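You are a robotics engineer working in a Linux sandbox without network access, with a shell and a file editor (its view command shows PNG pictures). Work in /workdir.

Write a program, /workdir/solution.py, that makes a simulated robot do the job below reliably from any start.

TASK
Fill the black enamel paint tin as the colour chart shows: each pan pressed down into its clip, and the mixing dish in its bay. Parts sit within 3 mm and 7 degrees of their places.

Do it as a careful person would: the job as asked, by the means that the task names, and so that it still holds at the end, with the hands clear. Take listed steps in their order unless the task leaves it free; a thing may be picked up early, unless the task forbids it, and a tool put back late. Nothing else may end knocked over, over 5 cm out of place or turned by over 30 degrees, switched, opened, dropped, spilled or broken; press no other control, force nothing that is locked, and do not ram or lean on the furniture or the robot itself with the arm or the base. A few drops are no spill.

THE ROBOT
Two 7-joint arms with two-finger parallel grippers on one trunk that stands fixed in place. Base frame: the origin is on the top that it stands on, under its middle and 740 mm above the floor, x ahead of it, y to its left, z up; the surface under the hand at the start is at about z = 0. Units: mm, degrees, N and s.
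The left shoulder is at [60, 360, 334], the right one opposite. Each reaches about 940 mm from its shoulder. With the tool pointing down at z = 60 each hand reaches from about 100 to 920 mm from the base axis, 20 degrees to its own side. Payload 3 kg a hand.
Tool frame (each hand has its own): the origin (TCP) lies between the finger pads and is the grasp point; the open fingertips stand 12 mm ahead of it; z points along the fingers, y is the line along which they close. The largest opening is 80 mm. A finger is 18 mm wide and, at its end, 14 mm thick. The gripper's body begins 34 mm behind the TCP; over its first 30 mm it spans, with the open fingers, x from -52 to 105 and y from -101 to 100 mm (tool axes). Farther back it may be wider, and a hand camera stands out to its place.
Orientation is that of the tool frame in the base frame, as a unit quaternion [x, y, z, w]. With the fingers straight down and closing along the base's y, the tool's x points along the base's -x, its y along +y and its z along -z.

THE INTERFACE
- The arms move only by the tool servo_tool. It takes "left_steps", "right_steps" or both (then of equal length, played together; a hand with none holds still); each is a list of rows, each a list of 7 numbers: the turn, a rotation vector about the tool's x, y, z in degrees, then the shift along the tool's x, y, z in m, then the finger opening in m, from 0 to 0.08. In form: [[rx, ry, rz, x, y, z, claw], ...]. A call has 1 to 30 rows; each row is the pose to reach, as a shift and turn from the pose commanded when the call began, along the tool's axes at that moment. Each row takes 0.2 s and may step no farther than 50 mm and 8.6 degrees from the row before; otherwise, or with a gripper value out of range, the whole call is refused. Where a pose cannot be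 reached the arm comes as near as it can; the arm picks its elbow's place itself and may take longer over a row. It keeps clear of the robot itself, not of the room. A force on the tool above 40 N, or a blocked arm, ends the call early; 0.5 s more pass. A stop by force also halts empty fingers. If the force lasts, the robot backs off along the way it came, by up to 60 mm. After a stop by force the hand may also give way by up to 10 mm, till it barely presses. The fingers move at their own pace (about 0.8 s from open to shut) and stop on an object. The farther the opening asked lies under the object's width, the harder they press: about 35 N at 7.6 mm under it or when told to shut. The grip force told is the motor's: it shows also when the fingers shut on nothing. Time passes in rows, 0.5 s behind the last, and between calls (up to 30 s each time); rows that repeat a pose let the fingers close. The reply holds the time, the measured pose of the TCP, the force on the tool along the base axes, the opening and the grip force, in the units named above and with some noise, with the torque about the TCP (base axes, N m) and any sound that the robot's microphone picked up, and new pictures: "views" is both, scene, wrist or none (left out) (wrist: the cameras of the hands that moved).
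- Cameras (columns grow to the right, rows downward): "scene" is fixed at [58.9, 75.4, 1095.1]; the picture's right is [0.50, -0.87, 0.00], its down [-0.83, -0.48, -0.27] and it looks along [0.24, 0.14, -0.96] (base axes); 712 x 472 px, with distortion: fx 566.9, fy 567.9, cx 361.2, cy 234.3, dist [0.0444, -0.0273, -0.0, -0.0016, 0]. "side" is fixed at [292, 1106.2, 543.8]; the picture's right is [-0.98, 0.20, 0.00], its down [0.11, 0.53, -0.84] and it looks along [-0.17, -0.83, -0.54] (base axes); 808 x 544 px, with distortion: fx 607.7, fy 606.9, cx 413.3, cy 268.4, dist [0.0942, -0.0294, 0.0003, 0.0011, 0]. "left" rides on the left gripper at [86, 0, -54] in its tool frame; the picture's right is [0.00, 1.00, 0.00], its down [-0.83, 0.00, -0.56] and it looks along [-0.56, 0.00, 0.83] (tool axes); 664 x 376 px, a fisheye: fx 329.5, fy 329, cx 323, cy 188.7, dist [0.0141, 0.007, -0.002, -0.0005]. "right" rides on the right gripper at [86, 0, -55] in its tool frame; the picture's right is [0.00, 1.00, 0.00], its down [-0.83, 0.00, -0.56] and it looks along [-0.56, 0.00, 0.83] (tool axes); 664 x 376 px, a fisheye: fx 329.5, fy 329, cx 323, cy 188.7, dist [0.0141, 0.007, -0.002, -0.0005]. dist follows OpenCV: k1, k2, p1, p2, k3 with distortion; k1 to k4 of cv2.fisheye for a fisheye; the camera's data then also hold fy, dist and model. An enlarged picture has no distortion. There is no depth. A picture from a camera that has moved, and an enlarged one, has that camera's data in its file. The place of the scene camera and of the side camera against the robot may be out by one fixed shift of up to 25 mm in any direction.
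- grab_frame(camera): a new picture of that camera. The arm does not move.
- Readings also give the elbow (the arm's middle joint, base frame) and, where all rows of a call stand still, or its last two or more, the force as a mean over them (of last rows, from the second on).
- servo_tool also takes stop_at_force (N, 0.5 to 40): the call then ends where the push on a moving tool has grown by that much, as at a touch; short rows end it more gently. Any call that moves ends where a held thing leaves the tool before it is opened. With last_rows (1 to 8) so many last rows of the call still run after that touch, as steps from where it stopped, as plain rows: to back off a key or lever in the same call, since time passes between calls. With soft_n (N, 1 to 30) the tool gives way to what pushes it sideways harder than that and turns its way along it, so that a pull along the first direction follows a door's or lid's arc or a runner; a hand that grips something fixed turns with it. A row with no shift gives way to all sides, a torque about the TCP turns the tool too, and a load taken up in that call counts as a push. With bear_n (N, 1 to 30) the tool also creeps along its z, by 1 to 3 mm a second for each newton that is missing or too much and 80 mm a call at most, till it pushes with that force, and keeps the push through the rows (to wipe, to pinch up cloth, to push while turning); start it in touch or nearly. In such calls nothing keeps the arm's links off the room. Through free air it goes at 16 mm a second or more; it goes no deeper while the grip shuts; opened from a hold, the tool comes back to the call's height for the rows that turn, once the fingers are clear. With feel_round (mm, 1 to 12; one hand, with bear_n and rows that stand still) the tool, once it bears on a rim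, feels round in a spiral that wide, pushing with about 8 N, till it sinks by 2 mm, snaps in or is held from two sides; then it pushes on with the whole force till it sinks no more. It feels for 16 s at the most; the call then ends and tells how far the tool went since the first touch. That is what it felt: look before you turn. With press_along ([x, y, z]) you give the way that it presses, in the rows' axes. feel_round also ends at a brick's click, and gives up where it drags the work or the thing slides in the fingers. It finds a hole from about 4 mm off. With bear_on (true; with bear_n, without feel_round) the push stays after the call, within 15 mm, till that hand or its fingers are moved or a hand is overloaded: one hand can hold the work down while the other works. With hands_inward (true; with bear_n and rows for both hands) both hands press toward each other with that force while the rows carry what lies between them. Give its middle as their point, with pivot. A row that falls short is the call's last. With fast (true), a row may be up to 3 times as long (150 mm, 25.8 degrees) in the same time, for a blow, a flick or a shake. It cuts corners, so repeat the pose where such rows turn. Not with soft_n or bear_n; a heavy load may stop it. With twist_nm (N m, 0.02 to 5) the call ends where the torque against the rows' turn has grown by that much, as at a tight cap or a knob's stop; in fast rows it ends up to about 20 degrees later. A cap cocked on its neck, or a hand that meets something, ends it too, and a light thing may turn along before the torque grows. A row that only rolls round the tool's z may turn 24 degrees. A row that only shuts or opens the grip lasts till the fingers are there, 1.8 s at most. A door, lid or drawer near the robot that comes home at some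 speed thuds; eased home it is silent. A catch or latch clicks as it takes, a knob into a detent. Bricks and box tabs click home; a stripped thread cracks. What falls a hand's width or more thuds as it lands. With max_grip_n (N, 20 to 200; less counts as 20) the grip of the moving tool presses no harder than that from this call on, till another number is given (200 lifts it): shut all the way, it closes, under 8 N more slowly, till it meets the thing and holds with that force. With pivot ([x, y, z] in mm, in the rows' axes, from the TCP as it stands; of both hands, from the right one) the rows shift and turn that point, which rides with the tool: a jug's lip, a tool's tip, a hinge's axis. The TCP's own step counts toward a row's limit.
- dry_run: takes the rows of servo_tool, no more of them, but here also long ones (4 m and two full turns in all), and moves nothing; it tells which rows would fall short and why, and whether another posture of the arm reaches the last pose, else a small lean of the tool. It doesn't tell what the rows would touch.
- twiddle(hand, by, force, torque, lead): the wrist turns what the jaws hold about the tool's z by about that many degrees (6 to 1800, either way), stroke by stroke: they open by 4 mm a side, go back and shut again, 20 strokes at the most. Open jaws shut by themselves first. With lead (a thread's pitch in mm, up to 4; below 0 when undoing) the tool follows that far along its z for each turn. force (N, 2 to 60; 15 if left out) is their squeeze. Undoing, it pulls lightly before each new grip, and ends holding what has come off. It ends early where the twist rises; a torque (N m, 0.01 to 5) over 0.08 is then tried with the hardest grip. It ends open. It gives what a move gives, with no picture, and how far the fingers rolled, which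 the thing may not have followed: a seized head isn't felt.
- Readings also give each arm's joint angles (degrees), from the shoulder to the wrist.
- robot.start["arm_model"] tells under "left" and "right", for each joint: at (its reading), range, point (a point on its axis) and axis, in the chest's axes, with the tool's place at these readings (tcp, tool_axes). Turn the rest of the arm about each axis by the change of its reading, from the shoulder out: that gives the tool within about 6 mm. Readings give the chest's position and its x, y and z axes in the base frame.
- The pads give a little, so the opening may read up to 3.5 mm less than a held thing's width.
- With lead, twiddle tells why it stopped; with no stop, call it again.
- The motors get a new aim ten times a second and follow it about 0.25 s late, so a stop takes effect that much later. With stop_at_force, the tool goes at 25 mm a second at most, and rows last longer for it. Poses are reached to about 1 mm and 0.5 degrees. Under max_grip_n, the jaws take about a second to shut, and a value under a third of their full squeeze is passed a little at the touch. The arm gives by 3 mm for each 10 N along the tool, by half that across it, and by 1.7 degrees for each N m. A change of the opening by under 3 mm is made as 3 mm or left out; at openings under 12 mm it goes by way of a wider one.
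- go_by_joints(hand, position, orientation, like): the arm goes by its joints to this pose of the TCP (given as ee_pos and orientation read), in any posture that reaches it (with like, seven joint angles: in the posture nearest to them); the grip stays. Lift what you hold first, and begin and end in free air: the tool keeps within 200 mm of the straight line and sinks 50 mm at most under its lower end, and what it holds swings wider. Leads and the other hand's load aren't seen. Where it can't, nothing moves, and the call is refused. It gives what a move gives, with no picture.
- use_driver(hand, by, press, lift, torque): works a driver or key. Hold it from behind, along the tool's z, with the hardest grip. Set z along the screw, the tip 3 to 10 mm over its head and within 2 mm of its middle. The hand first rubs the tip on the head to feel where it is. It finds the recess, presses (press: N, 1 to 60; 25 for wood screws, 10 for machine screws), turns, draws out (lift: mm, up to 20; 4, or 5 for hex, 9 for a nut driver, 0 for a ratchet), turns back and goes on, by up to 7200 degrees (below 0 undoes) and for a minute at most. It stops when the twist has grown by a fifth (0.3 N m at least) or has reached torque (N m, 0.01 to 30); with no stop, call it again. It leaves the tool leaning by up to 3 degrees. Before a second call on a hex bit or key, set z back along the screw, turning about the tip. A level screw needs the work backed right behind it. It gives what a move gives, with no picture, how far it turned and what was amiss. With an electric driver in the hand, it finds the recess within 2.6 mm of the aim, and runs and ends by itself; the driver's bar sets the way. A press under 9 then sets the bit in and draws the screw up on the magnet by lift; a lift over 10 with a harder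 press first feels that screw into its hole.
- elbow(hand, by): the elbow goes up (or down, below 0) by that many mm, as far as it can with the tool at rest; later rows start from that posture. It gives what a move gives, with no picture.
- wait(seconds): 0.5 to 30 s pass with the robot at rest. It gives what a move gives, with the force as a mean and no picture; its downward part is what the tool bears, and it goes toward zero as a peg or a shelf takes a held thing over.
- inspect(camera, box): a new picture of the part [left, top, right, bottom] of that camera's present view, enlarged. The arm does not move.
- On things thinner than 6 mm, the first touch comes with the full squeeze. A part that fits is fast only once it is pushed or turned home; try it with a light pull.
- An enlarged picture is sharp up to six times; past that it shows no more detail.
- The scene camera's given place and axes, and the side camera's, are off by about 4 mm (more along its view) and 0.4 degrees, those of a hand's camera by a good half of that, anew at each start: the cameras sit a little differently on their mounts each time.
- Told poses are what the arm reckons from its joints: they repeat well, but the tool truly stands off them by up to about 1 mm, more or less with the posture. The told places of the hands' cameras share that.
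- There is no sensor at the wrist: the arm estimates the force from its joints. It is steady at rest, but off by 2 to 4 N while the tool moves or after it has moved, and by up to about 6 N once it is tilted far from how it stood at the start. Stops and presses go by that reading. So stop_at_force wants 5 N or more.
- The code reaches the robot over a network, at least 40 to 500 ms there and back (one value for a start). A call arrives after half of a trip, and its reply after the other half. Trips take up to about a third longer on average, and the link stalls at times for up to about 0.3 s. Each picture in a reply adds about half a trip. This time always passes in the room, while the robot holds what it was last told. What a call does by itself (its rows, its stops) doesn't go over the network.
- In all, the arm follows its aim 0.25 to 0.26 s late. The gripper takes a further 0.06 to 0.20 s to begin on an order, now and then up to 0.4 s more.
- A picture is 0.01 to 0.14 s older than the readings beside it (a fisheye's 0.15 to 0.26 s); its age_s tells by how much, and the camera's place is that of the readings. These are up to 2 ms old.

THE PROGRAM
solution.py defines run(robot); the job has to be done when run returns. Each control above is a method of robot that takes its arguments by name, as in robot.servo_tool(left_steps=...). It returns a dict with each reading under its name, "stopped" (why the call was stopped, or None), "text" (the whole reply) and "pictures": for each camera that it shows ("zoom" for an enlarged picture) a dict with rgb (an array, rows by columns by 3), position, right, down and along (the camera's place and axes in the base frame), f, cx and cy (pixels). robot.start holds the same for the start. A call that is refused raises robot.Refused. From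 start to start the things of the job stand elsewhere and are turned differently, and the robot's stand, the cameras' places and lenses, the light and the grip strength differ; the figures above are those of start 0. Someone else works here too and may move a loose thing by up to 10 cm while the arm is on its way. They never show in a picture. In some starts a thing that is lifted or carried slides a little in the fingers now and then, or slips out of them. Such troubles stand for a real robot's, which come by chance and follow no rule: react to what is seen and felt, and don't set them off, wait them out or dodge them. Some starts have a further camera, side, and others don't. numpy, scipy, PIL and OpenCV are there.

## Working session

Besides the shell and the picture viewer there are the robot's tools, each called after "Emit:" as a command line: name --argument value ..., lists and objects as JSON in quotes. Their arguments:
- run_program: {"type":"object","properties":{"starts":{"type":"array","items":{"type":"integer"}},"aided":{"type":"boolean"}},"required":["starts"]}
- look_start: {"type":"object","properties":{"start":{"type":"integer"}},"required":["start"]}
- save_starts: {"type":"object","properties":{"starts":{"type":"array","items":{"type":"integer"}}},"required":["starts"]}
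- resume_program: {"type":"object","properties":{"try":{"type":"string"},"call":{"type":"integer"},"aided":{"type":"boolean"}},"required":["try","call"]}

Start 0 reads:
time: 0.0
left_ee_pos: [438.1, 484.5, 346.1]
left_orientation: [0.001, 1.0, 0.0, 0.0]
left_ft_force: [0.0, 0.0, 0.0]
left_wrist_torque: [0.0, 0.0, 0.0]
left_gripper_width: 79.9
left_finger_force: 0.1
left_joint angles: [-17.3, -27.0, -0.8, 143.8, -0.4, 63.1, -17.9]
left_elbow: [-7.0, 340.2, 652.9]
right_ee_pos: [480.4, 67.8, 254.0]
right_orientation: [0.0, 1.0, 0.0, 0.0]
right_ft_force: [0.0, 0.0, 0.0]
right_wrist_torque: [0.0, 0.0, 0.0]
right_gripper_width: 79.9
right_finger_force: 0.1
right_joint angles: [41.4, 13.4, 4.3, 112.9, -1.2, 53.7, 46.3]
right_elbow: [170.9, -254.1, 622.0]
chest position: [-0.1, 0.1, 334.0]
chest axes: [[1.0, 0.0004, 0.0], [-0.0004, 1.0, 0.0], [0.0, 0.0, 1.0]]
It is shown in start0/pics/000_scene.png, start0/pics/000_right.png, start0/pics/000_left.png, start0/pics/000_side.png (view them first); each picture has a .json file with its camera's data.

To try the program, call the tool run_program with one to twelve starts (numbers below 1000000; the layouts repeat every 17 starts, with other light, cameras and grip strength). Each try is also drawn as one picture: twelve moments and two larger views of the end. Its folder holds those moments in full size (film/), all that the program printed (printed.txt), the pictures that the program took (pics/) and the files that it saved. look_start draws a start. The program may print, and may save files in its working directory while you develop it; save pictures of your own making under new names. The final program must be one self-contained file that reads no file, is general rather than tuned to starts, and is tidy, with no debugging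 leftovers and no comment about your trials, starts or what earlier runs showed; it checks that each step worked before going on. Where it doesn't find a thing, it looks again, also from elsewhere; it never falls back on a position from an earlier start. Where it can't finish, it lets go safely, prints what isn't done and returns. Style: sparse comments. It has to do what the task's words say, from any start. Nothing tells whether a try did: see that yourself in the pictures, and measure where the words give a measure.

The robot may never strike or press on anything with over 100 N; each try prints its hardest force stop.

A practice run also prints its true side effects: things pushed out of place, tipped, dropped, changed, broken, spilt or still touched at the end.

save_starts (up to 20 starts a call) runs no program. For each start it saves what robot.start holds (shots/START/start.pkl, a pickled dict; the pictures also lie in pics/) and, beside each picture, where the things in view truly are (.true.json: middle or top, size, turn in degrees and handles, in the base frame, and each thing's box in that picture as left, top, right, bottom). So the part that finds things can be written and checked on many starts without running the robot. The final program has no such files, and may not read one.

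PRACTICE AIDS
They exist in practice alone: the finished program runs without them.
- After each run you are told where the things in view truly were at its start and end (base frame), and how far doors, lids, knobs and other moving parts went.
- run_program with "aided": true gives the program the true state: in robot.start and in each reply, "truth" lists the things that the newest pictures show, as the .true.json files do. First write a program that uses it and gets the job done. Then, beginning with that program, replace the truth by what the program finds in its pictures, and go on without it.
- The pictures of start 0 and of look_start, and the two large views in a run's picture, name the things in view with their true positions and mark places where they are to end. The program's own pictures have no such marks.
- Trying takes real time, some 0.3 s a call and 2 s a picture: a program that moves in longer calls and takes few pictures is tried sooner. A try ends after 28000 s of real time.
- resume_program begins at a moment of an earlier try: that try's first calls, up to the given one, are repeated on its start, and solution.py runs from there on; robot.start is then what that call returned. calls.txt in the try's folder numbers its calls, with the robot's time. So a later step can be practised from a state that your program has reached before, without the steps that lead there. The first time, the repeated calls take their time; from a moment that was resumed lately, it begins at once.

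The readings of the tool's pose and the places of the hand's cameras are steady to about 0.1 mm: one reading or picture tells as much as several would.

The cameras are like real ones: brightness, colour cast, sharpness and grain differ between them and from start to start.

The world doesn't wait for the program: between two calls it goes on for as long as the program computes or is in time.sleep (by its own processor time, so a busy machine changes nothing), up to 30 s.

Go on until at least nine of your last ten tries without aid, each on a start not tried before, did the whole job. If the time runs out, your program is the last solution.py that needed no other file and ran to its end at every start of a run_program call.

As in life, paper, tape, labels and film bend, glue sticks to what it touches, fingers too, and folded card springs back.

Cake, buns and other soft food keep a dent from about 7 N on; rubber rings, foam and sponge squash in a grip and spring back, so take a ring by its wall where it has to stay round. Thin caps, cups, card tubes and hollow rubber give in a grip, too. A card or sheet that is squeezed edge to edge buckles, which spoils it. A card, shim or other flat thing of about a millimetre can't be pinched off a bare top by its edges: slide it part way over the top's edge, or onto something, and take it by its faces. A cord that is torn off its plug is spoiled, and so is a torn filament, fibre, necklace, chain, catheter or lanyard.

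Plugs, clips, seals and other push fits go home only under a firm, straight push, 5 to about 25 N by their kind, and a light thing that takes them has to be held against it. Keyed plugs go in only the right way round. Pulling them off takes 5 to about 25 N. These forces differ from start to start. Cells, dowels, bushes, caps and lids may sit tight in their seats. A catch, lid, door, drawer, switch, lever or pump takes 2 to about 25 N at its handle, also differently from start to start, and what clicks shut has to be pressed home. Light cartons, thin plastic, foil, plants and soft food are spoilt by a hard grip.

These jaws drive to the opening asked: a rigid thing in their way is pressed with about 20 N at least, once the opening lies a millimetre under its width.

```bash
cd /workdir; ls -laR . | head -50; cat start0/pics/*.json; nproc; python3 -c "import cv2, scipy, numpy; print(cv2.__version__, scipy.__version__, numpy.__version__)"
```

```text
.:
total 16
drwxr-xr-x  4 agent agent 4096 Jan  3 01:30 .
drwxr-xr-x 22 root  root  4096 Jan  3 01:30 ..
drwxr-xr-x  2 agent agent 4096 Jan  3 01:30 pics
drwxr-xr-x  3 agent agent 4096 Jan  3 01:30 start0

./pics:
total 8
drwxr-xr-x 2 agent agent 4096 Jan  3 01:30 .
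drwxr-xr-x 4 agent agent 4096 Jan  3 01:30 ..

./start0:
total 12
drwxr-xr-x 3 agent agent 4096 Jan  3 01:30 .
drwxr-xr-x 4 agent agent 4096 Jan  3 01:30 ..
drwxr-xr-x 2 agent agent 4096 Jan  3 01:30 pics

./start0/pics:
total 1888
drwxr-xr-x 2 agent agent   4096 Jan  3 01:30 .
drwxr-xr-x 3 agent agent   4096 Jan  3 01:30 ..
-rw-r--r-- 1 agent agent    268 Jan  1  1970 000_left.json
-rw-r--r-- 1 agent agent 391864 Jan  1  1970 000_left.png
-rw-r--r-- 1 agent agent    263 Jan  1  1970 000_right.json
-rw-r--r-- 1 agent agent 378035 Jan  1  1970 000_right.png
-rw-r--r-- 1 agent agent    269 Jan  1  1970 000_scene.json
-rw-r--r-- 1 agent agent 526288 Jan  1  1970 000_scene.png
-rw-r--r-- 1 agent agent    273 Jan  1  1970 000_side.json
-rw-r--r-- 1 agent agent 605639 Jan  1  1970 000_side.png
{"position": [354.4, 485.2, 400.6], "right": [0.0011, 1.0, 0.0005], "down": [0.8266, -0.0012, 0.5628], "along": [0.5628, -0.0003, -0.8266], "f": 329.5, "cx": 323.0, "cy": 188.7, "fy": 329.0, "dist": [0.0141, 0.007, -0.002, -0.0005], "model": "fisheye", "age_s": 0.245}{"position": [395.3, 66.9, 309.2], "right": [-0.0004, 1.0, 0.0006], "down": [0.8271, 0.0, 0.5621], "along": [0.5621, 0.0008, -0.8271], "f": 329.5, "cx": 323.0, "cy": 188.7, "fy": 329.0, "dist": [0.0141, 0.007, -0.002, -0.0005], "model": "fisheye", "age_s": 0.191}{"position": [58.9, 75.4, 1095.1], "right": [0.5003, -0.8659, 0.0], "down": [-0.833, -0.4813, -0.2731], "along": [0.2365, 0.1366, -0.962], "f": 566.9, "cx": 361.2, "cy": 234.3, "fy": 567.9, "dist": [0.0444, -0.0273, -0.0, -0.0016, 0], "model": "radial", "age_s": 0.092}{"position": [292.0, 1106.2, 543.8], "right": [-0.9806, 0.1961, 0.0], "down": [0.1053, 0.5266, -0.8436], "along": [-0.1655, -0.8272, -0.537], "f": 607.7, "cx": 413.3, "cy": 268.4, "fy": 606.9, "dist": [0.0942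, -0.0294, 0.0003, 0.0011, 0], "model": "radial", "age_s": 0.083}2
4.12.0 1.16.1 2.3.5
```

View /workdir/start0/pics/000_scene.png

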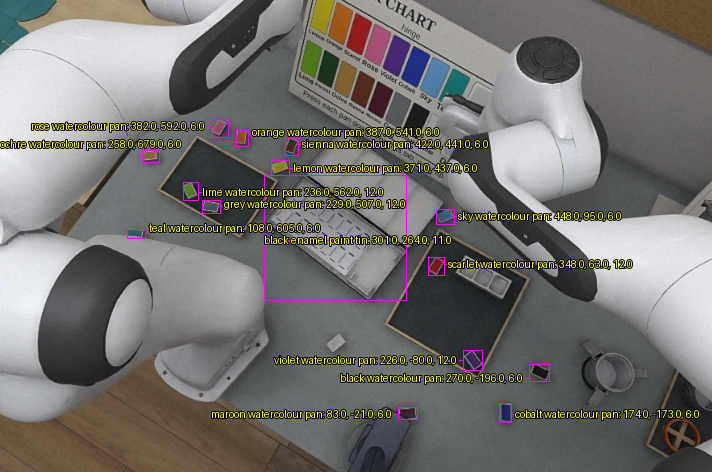

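View /workdir/start0/pics/000_right.png

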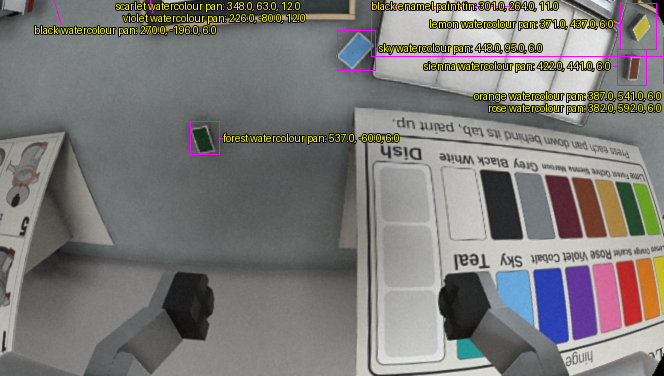

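View /workdir/start0/pics/000_left.png

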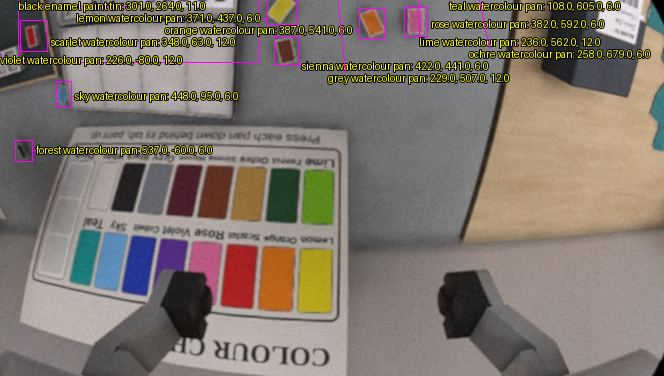

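View /workdir/start0/pics/000_side.png

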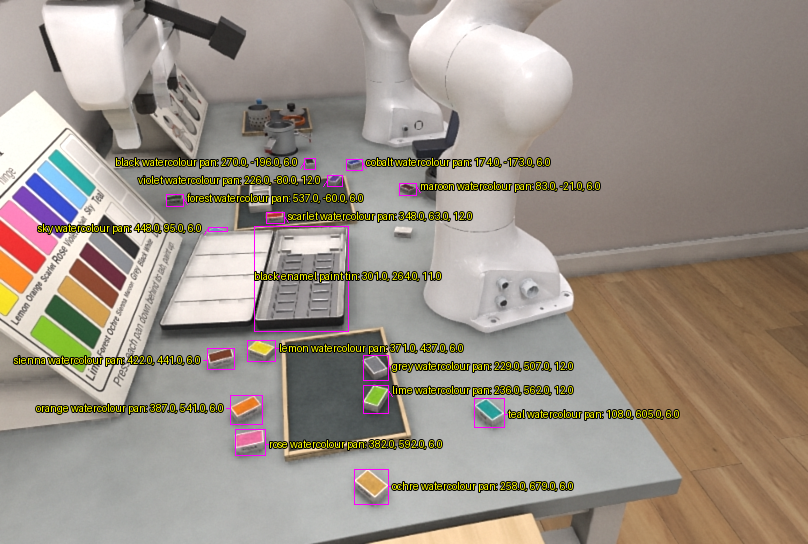

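Emit:
save_starts --starts '[0,1,2,3,4,5,6,7,8,9,10,11,12,13,14,15,16]'

```text
shots/0: start.pkl, pics/000_scene.true.json, pics/000_right.true.json, pics/000_left.true.json, pics/000_side.true.json
shots/1: start.pkl, pics/000_scene.true.json, pics/000_right.true.json, pics/000_left.true.json, pics/000_side.true.json
shots/2: start.pkl, pics/000_scene.true.json, pics/000_right.true.json, pics/000_left.true.json, pics/000_side.true.json
shots/3: start.pkl, pics/000_scene.true.json, pics/000_right.true.json, pics/000_left.true.json, pics/000_side.true.json
shots/4: start.pkl, pics/000_scene.true.json, pics/000_right.true.json, pics/000_left.true.json, pics/000_side.true.json
shots/5: start.pkl, pics/000_scene.true.json, pics/000_right.true.json, pics/000_left.true.json, pics/000_side.true.json
shots/6: start.pkl, pics/000_scene.true.json, pics/000_right.true.json, pics/000_left.true.json, pics/000_side.true.json
shots/7: start.pkl, pics/000_scene.true.json, pics/000_right.true.json, pics/000_left.true.json, pics/000_side.true.json
shots/8: start.pkl, pics/000_scene.true.json, pics/000_right.true.json, pics/000_left.true.json, pics/000_side.true.json
shots/9: start.pkl, pics/000_scene.true.json, pics/000_right.true.json, pics/000_left.true.json, pics/000_side.true.json
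shots/10: start.pkl, pics/000_scene.true.json, pics/000_right.true.json, pics/000_left.true.json, pics/000_side.true.json
shots/11: start.pkl, pics/000_scene.true.json, pics/000_right.true.json, pics/000_left.true.json, pics/000_side.true.json
shots/12: start.pkl, pics/000_scene.true.json, pics/000_right.true.json, pics/000_left.true.json, pics/000_side.true.json
shots/13: start.pkl, pics/000_scene.true.json, pics/000_right.true.json, pics/000_left.true.json, pics/000_side.true.json
shots/14: start.pkl, pics/000_scene.true.json, pics/000_right.true.json, pics/000_left.true.json, pics/000_side.true.json
shots/15: start.pkl, pics/000_scene.true.json, pics/000_right.true.json, pics/000_left.true.json, pics/000_side.true.json
shots/16: start.pkl, pics/000_scene.true.json, pics/000_right.true.json, pics/000_left.true.json, pics/000_side.true.json
```

```bash
cd /workdir; ls -R shots/0; python3 - <<'E'
import json,pickle
for c in ['scene','right']:
    d=json.load(open(f'shots/0/pics/000_{c}.true.json'))
    print(c, type(d))
    for t in (d if isinstance(d,list) else d.items()): print(t)
s=pickle.load(open('shots/0/start.pkl','rb'))
for k,v in s.items():
    if k=='pictures':
        for c,p in v.items(): print(c,{a:(b if a!='rgb' else b.shape) for a,b in p.items()})
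    else: print(k,v)
E
```

```text
shots/0:
pics
start.pkl

shots/0/pics:
000_left.json
000_left.png
000_left.true.json
000_right.json
000_right.png
000_right.true.json
000_scene.json
000_scene.png
000_scene.true.json
000_side.json
000_side.png
000_side.true.json
scene <class 'dict'>
('time_s', 0.0)
('things', [{'name': 'black enamel paint tin', 'centre': [301.0, 264.0, 11.0], 'size': [264.0, 124.0, 21.0], 'yaw': -97.0, 'tilt': 0, 'foot_top_z': [0.0, 21.0], 'box': [264, 175, 406, 300]}, {'name': 'lemon watercolour pan', 'centre': [371.0, 437.0, 6.0], 'size': [19.0, 30.0, 12.0], 'yaw': -129.0, 'tilt': 0, 'foot_top_z': [0.0, 12.0], 'box': [271, 160, 289, 175]}, {'name': 'orange watercolour pan', 'centre': [387.0, 541.0, 6.0], 'size': [19.0, 30.0, 12.0], 'yaw': 117.0, 'tilt': 0, 'foot_top_z': [0.0, 12.0], 'box': [236, 130, 248, 146]}, {'name': 'scarlet watercolour pan', 'centre': [348.0, 63.0, 12.0], 'size': [19.0, 30.0, 12.0], 'yaw': -91.0, 'tilt': 0, 'foot_top_z': [6.0, 18.0], 'box': [428, 257, 444, 275]}, {'name': 'rose watercolour pan', 'centre': [382.0, 592.0, 6.0], 'size': [19.0, 30.0, 12.0], 'yaw': -86.0, 'tilt': 0, 'foot_top_z': [0.0, 12.0], 'box': [211, 119, 228, 137]}, {'name': 'violet watercolour pan', 'centre': [226.0, -80.0, 12.0], 'size': [19.0, 30.0, 12.0], 'yaw': -26.0, 'tilt': 0, 'foot_top_z': [6.0, 18.0], 'box': [463, 350, 482, 370]}, {'name': 'cobalt watercolour pan', 'centre': [174.0, -173.0, 6.0], 'size': [19.0, 30.0, 12.0], 'yaw': -64.0, 'tilt': 0, 'foot_top_z': [0.0, 12.0], 'box': [499, 403, 511, 422]}, {'name': 'sky watercolour pan', 'centre': [448.0, 95.0, 6.0], 'size': [19.0, 30.0, 12.0], 'yaw': -129.0, 'tilt': 0, 'foot_top_z': [0.0, 12.0], 'box': [436, 209, 454, 224]}, {'name': 'teal watercolour pan', 'centre': [108.0, 605.0, 6.0], 'size': [19.0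, 30.0, 12.0], 'yaw': -154.0, 'tilt': 0, 'foot_top_z': [0.0, 12.0], 'box': [127, 229, 145, 238]}, {'name': 'lime watercolour pan', 'centre': [236.0, 562.0, 12.0], 'size': [19.0, 30.0, 12.0], 'yaw': -33.0, 'tilt': 0, 'foot_top_z': [6.0, 18.0], 'box': [183, 182, 198, 200]}, {'name': 'forest watercolour pan', 'centre': [537.0, -60.0, 6.0], 'size': [19.0, 30.0, 12.0], 'yaw': -81.0, 'tilt': 0, 'foot_top_z': [0.0, 12.0]}, {'name': 'ochre watercolour pan', 'centre': [258.0, 679.0, 6.0], 'size': [19.0, 30.0, 12.0], 'yaw': 36.0, 'tilt': 0, 'foot_top_z': [0.0, 12.0], 'box': [142, 150, 159, 162]}, {'name': 'sienna watercolour pan', 'centre': [422.0, 441.0, 6.0], 'size': [19.0, 30.0, 12.0], 'yaw': -78.0, 'tilt': 0, 'foot_top_z': [0.0, 12.0], 'box': [285, 138, 298, 155]}, {'name': 'maroon watercolour pan', 'centre': [83.0, -21.0, 6.0], 'size': [19.0, 30.0, 12.0], 'yaw': -144.0, 'tilt': 0, 'foot_top_z': [0.0, 12.0], 'box': [398, 407, 417, 419]}, {'name': 'grey watercolour pan', 'centre': [229.0, 507.0, 12.0], 'size': [19.0, 30.0, 12.0], 'yaw': -160.0, 'tilt': 0, 'foot_top_z': [6.0, 18.0], 'box': [202, 200, 220, 213]}, {'name': 'black watercolour pan', 'centre': [270.0, -196.0, 6.0], 'size': [19.0, 30.0, 12.0], 'yaw': -174.0, 'tilt': 0, 'foot_top_z': [0.0, 12.0], 'box': [529, 364, 549, 381]}])
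right <class 'dict'>
('time_s', 0.0)
('things', [{'name': 'black enamel paint tin', 'centre': [301.0, 264.0, 11.0], 'size': [264.0, 124.0, 21.0], 'yaw': -97.0, 'tilt': 0, 'foot_top_z': [0.0, 21.0], 'box': [371, -190, 686, 56]}, {'name': 'lemon watercolour pan', 'centre': [371.0, 437.0, 6.0], 'size': [19.0, 30.0, 12.0], 'yaw': -129.0, 'tilt': 0, 'foot_top_z': [0.0, 12.0], 'box': [620, 3, 656, 49]}, {'name': 'orange watercolour pan', 'centre': [387.0, 541.0, 6.0], 'size': [19.0, 30.0, 12.0], 'yaw': 117.0, 'tilt': 0, 'foot_top_z': [0.0, 12.0], 'box': [663, 37, 690, 76]}, {'name': 'scarlet watercolour pan', 'centre': [348.0, 63.0, 12.0], 'size': [19.0, 30.0, 12.0], 'yaw': -91.0, 'tilt': 0, 'foot_top_z': [6.0, 18.0], 'box': [307, -79, 332, -43]}, {'name': 'rose watercolour pan', 'centre': [382.0, 592.0, 6.0], 'size': [19.0, 30.0, 12.0], 'yaw': -86.0, 'tilt': 0, 'foot_top_z': [0.0, 12.0], 'box': [681, 47, 694, 73]}, {'name': 'violet watercolour pan', 'centre': [226.0, -80.0, 12.0], 'size': [19.0, 30.0, 12.0], 'yaw': -26.0, 'tilt': 0, 'foot_top_z': [6.0, 18.0], 'box': [123, -176, 181, -136]}, {'name': 'cobalt watercolour pan', 'centre': [174.0, -173.0, 6.0], 'size': [19.0, 30.0, 12.0], 'yaw': -64.0, 'tilt': 0, 'foot_top_z': [0.0, 12.0]}, {'name': 'sky watercolour pan', 'centre': [448.0, 95.0, 6.0], 'size': [19.0, 30.0, 12.0], 'yaw': -129.0, 'tilt': 0, 'foot_top_z': [0.0, 12.0], 'box': [337, 30, 375, 70]}, {'name': 'teal watercolour pan', 'centre': [108.0, 605.0, 6.0], 'size': [19.0, 30.0, 12.0], 'yaw': -154.0, 'tilt': 0, 'foot_top_z': [0.0, 12.0]}, {'name': 'lime watercolour pan', 'centre': [236.0, 562.0, 12.0], 'size': [19.0, 30.0, 12.0], 'yaw': -33.0, 'tilt': 0, 'foot_top_z': [6.0, 18.0]}, {'name': 'forest watercolour pan', 'centre': [537.0, -60.0, 6.0], 'size': [19.0, 30.0,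 12.0], 'yaw': -81.0, 'tilt': 0, 'foot_top_z': [0.0, 12.0], 'box': [190, 121, 219, 154]}, {'name': 'ochre watercolour pan', 'centre': [258.0, 679.0, 6.0], 'size': [19.0, 30.0, 12.0], 'yaw': 36.0, 'tilt': 0, 'foot_top_z': [0.0, 12.0]}, {'name': 'sienna watercolour pan', 'centre': [422.0, 441.0, 6.0], 'size': [19.0, 30.0, 12.0], 'yaw': -78.0, 'tilt': 0, 'foot_top_z': [0.0, 12.0], 'box': [617, 49, 646, 85]}, {'name': 'maroon watercolour pan', 'centre': [83.0, -21.0, 6.0], 'size': [19.0, 30.0, 12.0], 'yaw': -144.0, 'tilt': 0, 'foot_top_z': [0.0, 12.0]}, {'name': 'grey watercolour pan', 'centre': [229.0, 507.0, 12.0], 'size': [19.0, 30.0, 12.0], 'yaw': -160.0, 'tilt': 0, 'foot_top_z': [6.0, 18.0]}, {'name': 'black watercolour pan', 'centre': [270.0, -196.0, 6.0], 'size': [19.0, 30.0, 12.0], 'yaw': -174.0, 'tilt': 0, 'foot_top_z': [0.0, 12.0], 'box': [34, -108, 88, -61]}])
stopped None
text time: 0.0
left_ee_pos: [438.1, 484.5, 346.1]
left_orientation: [0.001, 1.0, 0.0, 0.0]
left_ft_force: [0.0, 0.0, 0.0]
left_wrist_torque: [0.0, 0.0, 0.0]
left_gripper_width: 79.9
left_finger_force: 0.1
left_joint angles: [-17.3, -27.0, -0.8, 143.8, -0.4, 63.1, -17.9]
left_elbow: [-7.0, 340.2, 652.9]
right_ee_pos: [480.4, 67.8, 254.0]
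right_orientation: [0.0, 1.0, 0.0, 0.0]
right_ft_force: [0.0, 0.0, 0.0]
right_wrist_torque: [0.0, 0.0, 0.0]
right_gripper_width: 79.9
right_finger_force: 0.1
right_joint angles: [41.4, 13.4, 4.3, 112.9, -1.2, 53.7, 46.3]
right_elbow: [170.9, -254.1, 622.0]
chest position: [-0.1, 0.1, 334.0]
chest axes: [[1.0, 0.0004, 0.0], [-0.0004, 1.0, 0.0], [0.0, 0.0, 1.0]]
time 0.0
left_ee_pos [438.1, 484.5, 346.1]
left_orientation [0.001, 1.0, 0.0, 0.0]
left_ft_force [0.0, 0.0, 0.0]
left_wrist_torque [0.0, 0.0, 0.0]
left_gripper_width 79.9
left_finger_force 0.1
left_joint angles [-17.3, -27.0, -0.8, 143.8, -0.4, 63.1, -17.9]
left_elbow [-7.0, 340.2, 652.9]
right_ee_pos [480.4, 67.8, 254.0]
right_orientation [0.0, 1.0, 0.0, 0.0]
right_ft_force [0.0, 0.0, 0.0]
right_wrist_torque [0.0, 0.0, 0.0]
right_gripper_width 79.9
right_finger_force 0.1
right_joint angles [41.4, 13.4, 4.3, 112.9, -1.2, 53.7, 46.3]
right_elbow [170.9, -254.1, 622.0]
chest position [-0.1, 0.1, 334.0]
chest axes [[1.0, 0.0004, 0.0], [-0.0004, 1.0, 0.0], [0.0, 0.0, 1.0]]
scene {'position': array([  58.9,   75.4, 1095.1]), 'right': array([ 0.5003, -0.8659,  0.    ]), 'down': array([-0.833 , -0.4813, -0.2731]), 'along': array([ 0.2365,  0.1366, -0.962 ]), 'f': 566.9, 'cx': 361.2, 'cy': 234.3, 'fy': 567.9, 'dist': array([ 0.0444, -0.0273, -0.    , -0.0016,  0.    ]), 'model': 'radial', 'age_s': 0.092, 'rgb': (472, 712, 3)}
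right {'position': array([395.3,  66.9, 309.2]), 'right': array([-4.e-04,  1.e+00,  6.e-04]), 'down': array([0.8271, 0.    , 0.5621]), 'along': array([ 5.621e-01,  8.000e-04, -8.271e-01]), 'f': 329.5, 'cx': 323.0, 'cy': 188.7, 'fy': 329.0, 'dist': array([ 0.0141,  0.007 , -0.002 , -0.0005]), 'model': 'fisheye', 'age_s': 0.191, 'rgb': (376, 664, 3)}
left {'position': array([354.4, 485.2, 400.6]), 'right': array([1.1e-03, 1.0e+00, 5.0e-04]), 'down': array([ 0.8266, -0.0012,  0.5628]), 'along': array([ 5.628e-01, -3.000e-04, -8.266e-01]), 'f': 329.5, 'cx': 323.0, 'cy': 188.7, 'fy': 329.0, 'dist': array([ 0.0141,  0.007 , -0.002 , -0.0005]), 'model': 'fisheye', 'age_s': 0.245, 'rgb': (376, 664, 3)}
side {'position': array([ 292. , 1106.2,  543.8]), 'right': array([-0.9806,  0.1961,  0.    ]), 'down': array([ 0.1053,  0.5266, -0.8436]), 'along': array([-0.1655, -0.8272, -0.537 ]), 'f': 607.7, 'cx': 413.3, 'cy': 268.4, 'fy': 606.9, 'dist': array([ 0.0942, -0.0294,  0.0003,  0.0011,  0.    ]), 'model': 'radial', 'age_s': 0.083, 'rgb': (544, 808, 3)}
arm_model {'left': {'at': [-17.29, -26.99, -0.84, 143.83, -0.43, 63.13, -17.94], 'range': [[-164.0, 164.0], [-99.0, 99.0], [-164.0, 164.0], [6.0, 174.0], [-164.0, 164.0], [-33.0, 179.0], [-209.0, 119.0]], 'point': [[60.0, 360.0, 0.0], [60.0, 360.0, 0.0], [-76.9, 317.4, 281.6], [-7.1, 340.4, 319.1], [354.3, 457.4, 219.3], [354.3, 457.4, 219.3], [438.1, 484.4, 112.3]], 'axis': [[0.0, 0.0, -1.0], [-0.2972, 0.9548, 0.0], [0.4333, 0.1349, -0.8911], [-0.3096, 0.9508, -0.0066], [-0.8493, -0.2734, 0.4516], [-0.3064, 0.9519, 0.0001], [-0.0004, -0.0002, 1.0]], 'slides': [False, False, False, False, False, False, False], 'tcp': [438.2, 484.4, 12.3], 'tool_axes': [[-1.0, 0.0017, -0.0004], [0.0017, 1.0, 0.0002], [0.0004, 0.0002, -1.0]]}, 'right':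 {'at': [41.41, 13.43, 4.28, 112.93, -1.22, 53.68, 46.31], 'range': [[-164.0, 164.0], [-99.0, 99.0], [-164.0, 164.0], [6.0, 174.0], [-164.0, 164.0], [-33.0, 179.0], [-209.0, 119.0]], 'point': [[60.0, -360.0, 0.0], [60.0, -360.0, 0.0], [115.0, -311.5, 307.4], [171.0, -253.9, 288.3], [419.7, 3.9, 127.3], [419.7, 3.9, 127.3], [480.5, 67.6, 20.3]], 'axis': [[0.0, 0.0, 1.0], [-0.6615, 0.75, 0.0], [0.1742, 0.1536, 0.9727], [-0.7141, 0.6998, 0.0173], [0.5566, 0.5826, -0.5923], [-0.723, 0.6909, 0.0002], [-0.0001, 0.0002, -1.0]], 'slides': [False, False, False, False, False, False, False], 'tcp': [480.5, 67.6, -79.7], 'tool_axes': [[-1.0, 0.0002, 0.0001], [0.0002, 1.0, 0.0002], [-0.0001, 0.0002, -1.0]]}}
```

```bash
cd /workdir; python3 - <<'E'
import json,pickle,glob
import numpy as np
from PIL import Image
for s in range(17):
    th={}
    for c in ['scene','right','left','side']:
        try: d=json.load(open(f'shots/{s}/pics/000_{c}.true.json'))
        except Exception as e: print('no',c); continue
        for t in d['things']: th[t['name']]=t
    p=pickle.load(open(f'shots/{s}/start.pkl','rb'))
    print('==',s,p['left_ee_pos'],p['right_ee_pos'],p['chest position'],list(p['pictures']), p['pictures']['scene']['position'],p['pictures']['scene']['rgb'].shape,p['pictures']['left']['rgb'].shape)
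    print('  '+'; '.join(f"{n.replace(' watercolour pan','')} {[int(x) for x in t['centre']]} {int(t['yaw'])} t{t['tilt']}"+('' if t['size']==[19,30,12] else str(t['size'])) for n,t in th.items()))
E
```

```text
== 0 [438.1, 484.5, 346.1] [480.4, 67.8, 254.0] [-0.1, 0.1, 334.0] ['scene', 'right', 'left', 'side'] [  58.9   75.4 1095.1] (472, 712, 3) (376, 664, 3)
  black enamel paint tin [301, 264, 11] -97 t0[264.0, 124.0, 21.0]; lemon [371, 437, 6] -129 t0; orange [387, 541, 6] 117 t0; scarlet [348, 63, 12] -91 t0; rose [382, 592, 6] -86 t0; violet [226, -80, 12] -26 t0; cobalt [174, -173, 6] -64 t0; sky [448, 95, 6] -129 t0; teal [108, 605, 6] -154 t0; lime [236, 562, 12] -33 t0; forest [537, -60, 6] -81 t0; ochre [258, 679, 6] 36 t0; sienna [422, 441, 6] -78 t0; maroon [83, -21, 6] -144 t0; grey [229, 507, 12] -160 t0; black [270, -196, 6] -174 t0
== 1 [390.9, 458.6, 291.7] [636.7, 72.0, 284.4] [-0.0, -0.2, 333.9] ['scene', 'right', 'left', 'side'] [ 5.2600e+01 -2.0000e-01  1.0212e+03] (472, 712, 3) (376, 664, 3)
  black enamel paint tin [310, 163, 11] -87 t0[264.0, 124.0, 21.0]; lemon [239, 487, 12] 144 t0; orange [325, 447, 6] -82 t0; scarlet [324, -33, 12] 146 t0; rose [387, 419, 6] 94 t0; violet [338, -261, 6] -116 t0; cobalt [260, -268, 6] 32 t0; sky [538, -36, 6] -130 t0; teal [359, 569, 6] -137 t0; lime [177, 396, 12] -26 t0; forest [232, -128, 12] 17 t0; ochre [236, 435, 12] -61 t0; sienna [335, 403, 6] 79 t0; maroon [122, 54, 6] -56 t0; grey [196, 240, 6] -109 t0; black [158, -205, 6] -12 t0
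== 2 [426.5, 460.7, 262.8] [542.5, 46.9, 332.8] [0.1, -0.0, 333.9] ['scene', 'right', 'left', 'side'] [  62.4  -51.4 1037.6] (472, 712, 3) (376, 664, 3)
  black enamel paint tin [273, 160, 11] -89 t0[264.0, 124.0, 21.0]; lemon [401, 548, 6] 1 t0; orange [76, 468, 6] -76 t0; scarlet [263, -131, 12] 26 t0; rose [236, 499, 12] -103 t0; violet [84, 104, 6] -73 t0; cobalt [288, -55, 12] 151 t0; sky [246, -23, 12] -95 t0; teal [158, 102, 6] 9 t0; lime [408, 342, 6] -137 t0; forest [79, 36, 6] 87 t0; ochre [113, 237, 6] -6 t0; sienna [408, 400, 6] -10 t0; maroon [180, -224, 6] -166 t0; grey [305, 568, 6] -79 t0; black [85, -49, 6] -37 t0
== 3 [391.9, 547.5, 250.8] [558.9, 69.3, 320.7] [0.1, -0.0, 334.0] ['scene', 'right', 'left', 'side'] [ 119.8  130.4 1077.5] (472, 712, 3) (376, 664, 3)
  black enamel paint tin [314, 67, 11] -168 t0[264.0, 124.0, 21.0]; lemon [449, 229, 6] -123 t0; orange [441, 460, 6] -3 t0; scarlet [315, -328, 6] -34 t0; rose [513, 351, 6] -62 t0; violet [440, -179, 6] 8 t0; cobalt [404, -318, 6] -113 t0; sky [296, -238, 12] -29 t0; teal [251, 334, 12] 70 t0; lime [164, 442, 6] -43 t0; forest [293, -161, 12] -167 t0; ochre [265, 489, 6] 80 t0; sienna [351, 348, 12] -10 t0; maroon [108, -103, 6] -152 t0; grey [189, 387, 6] 140 t0; black [169, -69, 6] 42 t0
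== 4 [446.1, 490.1, 333.1] [524.9, -33.4, 340.3] [0.2, -0.1, 334.2] ['scene', 'right', 'left', 'side'] [ 170.4  112.  1088.4] (472, 712, 3) (376, 664, 3)
  black enamel paint tin [363, 17, 11] 7 t0[264.0, 124.0, 21.0]; lemon [477, 325, 6] 1 t0; orange [110, 222, 6] -52 t0; scarlet [310, -278, 12] 83 t0; rose [397, 467, 6] 24 t0; violet [369, -392, 6] 174 t0; cobalt [243, -180, 12] -93 t0; sky [469, -130, 6] -107 t0; teal [317, 238, 12] -179 t0; lime [264, 344, 12] -45 t0; forest [178, -153, 6] 6 t0; ochre [423, 312, 6] -150 t0; sienna [410, 387, 6] -40 t0; maroon [319, -229, 12] 17 t0; grey [250, 492, 6] 81 t0; black [147, 145, 6] -111 t0
== 5 [345.0, 440.2, 304.0] [606.1, 46.2, 237.9] [0.1, -0.0, 333.8] ['scene', 'right', 'left', 'side'] [-97.4  29.  865.1] (472, 712, 3) (376, 664, 3)
  black enamel paint tin [307, 157, 11] -85 t0[264.0, 124.0, 21.0]; lemon [460, 550, 6] 39 t0; orange [169, 29, 6] 165 t0; scarlet [25, -151, 6] -169 t0; rose [404, 591, 6] 164 t0; violet [297, -129, 12] 177 t0; cobalt [288, -29, 12] 144 t0; sky [221, -271, 6] -91 t0; teal [180, 543, 6] -143 t0; lime [435, 368, 6] 114 t0; forest [467, -22, 6] 158 t0; ochre [447, 425, 6] 40 t0; sienna [329, 353, 12] 160 t0; maroon [475, -232, 6] -44 t0; grey [185, 314, 6] 167 t0; black [177, -226, 6] -78 t0
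== 6 [455.8, 494.0, 320.2] [524.9, 86.1, 307.0] [-0.1, -0.0, 334.1] ['scene', 'right', 'left', 'side'] [  48.   68. 1074.] (472, 712, 3) (376, 664, 3)
  black enamel paint tin [300, 202, 11] 165 t0[264.0, 124.0, 21.0]; lemon [406, 564, 6] 149 t0; orange [419, 501, 6] 90 t0; scarlet [283, -100, 12] 1 t0; rose [339, 548, 6] -84 t0; violet [252, -155, 12] 35 t0; cobalt [362, -269, 6] -171 t0; sky [158, -244, 6] -176 t0; teal [249, 563, 6] 5 t0; lime [121, 519, 6] 52 t0; forest [181, -101, 6] 177 t0; ochre [290, 500, 12] -165 t0; sienna [419, 387, 6] -124 t0; maroon [95, -145, 6] -156 t0; grey [477, 303, 6] 20 t0; black [467, 58, 6] 66 t0
== 7 [470.2, 469.1, 347.1] [523.8, 15.1, 257.2] [0.0, 0.0, 334.1] ['scene', 'right', 'left', 'side'] [  28.8  207.2 1096.1] (472, 712, 3) (376, 664, 3)
  black enamel paint tin [214, -2, 11] 9 t0[264.0, 124.0, 21.0]; lemon [368, 274, 6] 128 t0; orange [240, 410, 12] -83 t0; scarlet [436, -52, 6] 173 t0; rose [296, 286, 12] -118 t0; violet [425, 10, 6] -39 t0; cobalt [269, -127, 12] 122 t0; sky [46, -152, 6] 24 t0; teal [368, 375, 6] 72 t0; lime [354, 199, 6] 86 t0; forest [400, -334, 6] -7 t0; ochre [390, 87, 6] 145 t0; sienna [383, 148, 6] 90 t0; maroon [172, -119, 6] -91 t0; grey [296, 382, 12] -159 t0; black [381, -184, 12] -113 t0
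== 8 [392.1, 545.5, 241.0] [569.0, 114.7, 319.1] [0.0, -0.0, 333.9] ['scene', 'right', 'left', 'side'] [ 101.7   83.6 1093. ] (472, 712, 3) (376, 664, 3)
  black enamel paint tin [270, 160, 11] -90 t0[264.0, 124.0, 21.0]; lemon [307, 476, 12] 116 t0; orange [406, 407, 6] -41 t0; scarlet [273, -153, 12] 125 t0; rose [180, 508, 6] -121 t0; violet [428, -256, 6] -67 t0; cobalt [168, -232, 6] 180 t0; sky [116, 0, 6] 132 t0; teal [378, 461, 6] -166 t0; lime [380, 552, 6] 11 t0; forest [375, -108, 12] -167 t0; ochre [74, 212, 6] -126 t0; sienna [254, 576, 6] 26 t0; maroon [136, 88, 6] 179 t0; grey [405, 332, 6] -144 t0; black [306, -94, 12] -41 t0
== 9 [317.4, 454.6, 336.6] [555.7, 65.8, 299.5] [-0.0, -0.2, 334.0] ['scene', 'right', 'left', 'side'] [  65.6  -16.3 1065.7] (472, 712, 3) (376, 664, 3)
  black enamel paint tin [310, 264, 11] -91 t0[264.0, 124.0, 21.0]; lemon [294, 507, 12] 6 t0; orange [270, 679, 6] 164 t0; scarlet [229, 29, 12] 82 t0; rose [191, 218, 6] -121 t0; violet [100, 106, 6] 95 t0; cobalt [315, -1, 12] -153 t0; sky [93, 8, 6] 28 t0; teal [380, 515, 6] -33 t0; lime [376, 447, 6] 13 t0; forest [473, 66, 6] 28 t0; ochre [481, 658, 6] -85 t0; sienna [211, 522, 12] -15 t0; maroon [400, -25, 12] 56 t0; grey [298, 598, 12] 16 t0; black [230, -24, 12] 169 t0
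== 10 [421.3, 518.0, 273.3] [524.2, 56.4, 246.0] [-0.1, -0.1, 333.9] ['scene', 'right', 'left', 'side'] [  98.3  -37.8 1034.6] (472, 712, 3) (376, 664, 3)
  black enamel paint tin [296, 261, 11] -94 t0[264.0, 124.0, 21.0]; lemon [447, 469, 6] 104 t0; orange [437, 591, 6] 45 t0; scarlet [497, 94, 6] -66 t0; rose [186, 605, 6] 114 t0; violet [305, -187, 6] 157 t0; cobalt [196, -145, 6] -36 t0; sky [184, 205, 6] -21 t0; teal [313, 550, 12] -118 t0; lime [248, 570, 12] 8 t0; forest [90, -41, 6] 35 t0; ochre [294, 475, 12] 83 t0; sienna [360, 571, 6] -1 t0; maroon [462, -70, 6] 158 t0; grey [284, 675, 6] 83 t0; black [257, -127, 6] -159 t0
== 11 [329.1, 449.8, 323.6] [507.0, 83.3, 338.3] [0.1, -0.1, 333.9] ['scene', 'right', 'left', 'side'] [-107.2  106.2 1053.8] (472, 712, 3) (376, 664, 3)
  black enamel paint tin [295, 62, 11] -92 t0[264.0, 124.0, 21.0]; lemon [139, 433, 6] -9 t0; orange [466, 318, 6] -41 t0; scarlet [344, -287, 12] -18 t0; rose [387, 304, 6] 131 t0; violet [442, -172, 6] 31 t0; cobalt [249, -221, 12] 28 t0; sky [300, -367, 6] 139 t0; teal [247, 323, 12] -13 t0; lime [269, 477, 6] 129 t0; forest [181, 110, 6] 122 t0; ochre [279, 248, 12] -94 t0; sienna [78, 141, 6] 118 t0; maroon [453, -107, 6] 78 t0; grey [391, 249, 6] 150 t0; black [225, -406, 6] -5 t0
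== 12 [338.7, 494.6, 329.5] [596.3, 2.1, 296.2] [0.1, -0.0, 334.0] ['scene', 'right', 'left', 'side'] [ 488.6 -507.2  726.1] (472, 712, 3) (376, 664, 3)
  black enamel paint tin [279, 264, 11] -84 t0[264.0, 124.0, 21.0]; lemon [171, 357, 6] -160 t0; orange [225, 457, 12] -15 t0; scarlet [76, -63, 6] 154 t0; rose [79, 637, 6] 52 t0; violet [482, 69, 6] 24 t0; cobalt [346, -174, 6] -91 t0; sky [197, -164, 6] -10 t0; teal [390, 556, 6] -2 t0; lime [238, 556, 12] -35 t0; forest [36, 231, 6] 82 t0; ochre [321, 464, 12] -13 t0; sienna [294, 691, 6] 100 t0; maroon [526, 87, 6] 178 t0; grey [374, 628, 6] 171 t0; black [275, -199, 6] -78 t0
== 13 [303.2, 427.3, 342.9] [483.7, 33.0, 316.8] [-0.1, -0.1, 334.1] ['scene', 'right', 'left', 'side'] [ -42.1   42.6 1073.3] (472, 712, 3) (376, 664, 3)
  black enamel paint tin [280, 147, 11] -90 t0[264.0, 124.0, 21.0]; lemon [372, 324, 6] -160 t0; orange [384, 468, 6] 99 t0; scarlet [91, -122, 6] -175 t0; rose [244, 410, 12] -31 t0; violet [389, -266, 6] 125 t0; cobalt [303, -108, 12] 72 t0; sky [179, -264, 6] 170 t0; teal [260, 573, 6] -101 t0; lime [435, 373, 6] 171 t0; forest [256, -25, 12] -8 t0; ochre [331, 549, 6] 9 t0; sienna [107, 214, 6] 99 t0; maroon [247, -133, 12] 0 t0; grey [255, 351, 12] -64 t0; black [73, -178, 6] -148 t0
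== 14 [360.2, 485.0, 329.1] [533.3, 22.7, 258.6] [-0.0, 0.1, 333.9] ['scene', 'right', 'left', 'side'] [  67.4  645.8 1384.9] (472, 712, 3) (376, 664, 3)
  black enamel paint tin [292, 357, 11] -78 t0[264.0, 124.0, 21.0]; lemon [164, 286, 6] 176 t0; orange [393, 590, 6] -109 t0; scarlet [444, 129, 6] 1 t0; rose [394, 541, 6] -81 t0; violet [574, 79, 6] -54 t0; cobalt [277, -37, 6] -8 t0; sky [326, 31, 12] -112 t0; teal [353, 763, 6] 18 t0; lime [130, 544, 6] -82 t0; forest [336, 177, 12] 75 t0; ochre [431, 648, 6] 140 t0; sienna [322, 632, 12] -164 t0; maroon [246, 163, 12] -101 t0; grey [22, 696, 6] -84 t0; black [401, -50, 6] -123 t0
== 15 [397.4, 542.0, 292.6] [554.9, 76.4, 284.4] [0.0, 0.0, 334.0] ['scene', 'right', 'left', 'side'] [  58.6   69.9 1155.3] (472, 712, 3) (376, 664, 3)
  black enamel paint tin [359, 200, 11] 164 t0[264.0, 124.0, 21.0]; lemon [122, 250, 6] -140 t0; orange [150, 202, 6] -109 t0; scarlet [261, -283, 6] 116 t0; rose [287, 571, 6] 35 t0; violet [383, -216, 6] 82 t0; cobalt [484, -45, 6] 164 t0; sky [361, -266, 6] 20 t0; teal [142, 108, 6] -39 t0; lime [467, 388, 6] 144 t0; forest [148, -26, 6] -144 t0; ochre [145, 541, 6] -90 t0; sienna [81, 576, 6] -152 t0; maroon [237, 8, 6] -93 t0; grey [449, 488, 6] -103 t0; black [83, -153, 6] -145 t0
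== 16 [402.0, 501.6, 244.6] [513.6, 73.2, 251.4] [0.0, 0.1, 334.0] ['scene', 'right', 'left', 'side'] [ 139.1   70.1 1090.2] (472, 712, 3) (376, 664, 3)
  black enamel paint tin [361, 123, 11] -3 t0[264.0, 124.0, 21.0]; lemon [217, 337, 12] -116 t0; orange [330, 586, 6] 25 t0; scarlet [270, -178, 12] 7 t0; rose [472, 387, 6] 9 t0; violet [409, -261, 6] -46 t0; cobalt [350, -299, 6] -147 t0; sky [459, -37, 6] 71 t0; teal [371, 357, 6] 101 t0; lime [261, 384, 12] -121 t0; forest [101, -194, 6] -144 t0; ochre [397, 493, 6] 121 t0; sienna [254, 545, 6] -105 t0; maroon [103, 56, 6] -158 t0; grey [229, 491, 6] 116 t0; black [268, -104, 12] -3 t0
```

```bash
cd /workdir; mkdir -p v; python3 - <<'E'
from PIL import Image
for k in range(5):
    W=Image.new('RGB',(1600,1060))
    for i in range(4):
        s=k*4+i
        if s>16: break
        im=Image.open(f'shots/{s}/pics/000_scene.png').convert('RGB'); 
        im.thumbnail((800,530)); im=im.resize((800,int(800*im.size[1]/im.size[0])),Image.LANCZOS)
        W.paste(im,((i%2)*800,(i//2)*530))
    W.save(f'v/sc{k}.png')
E
```

```text
(no output)
```

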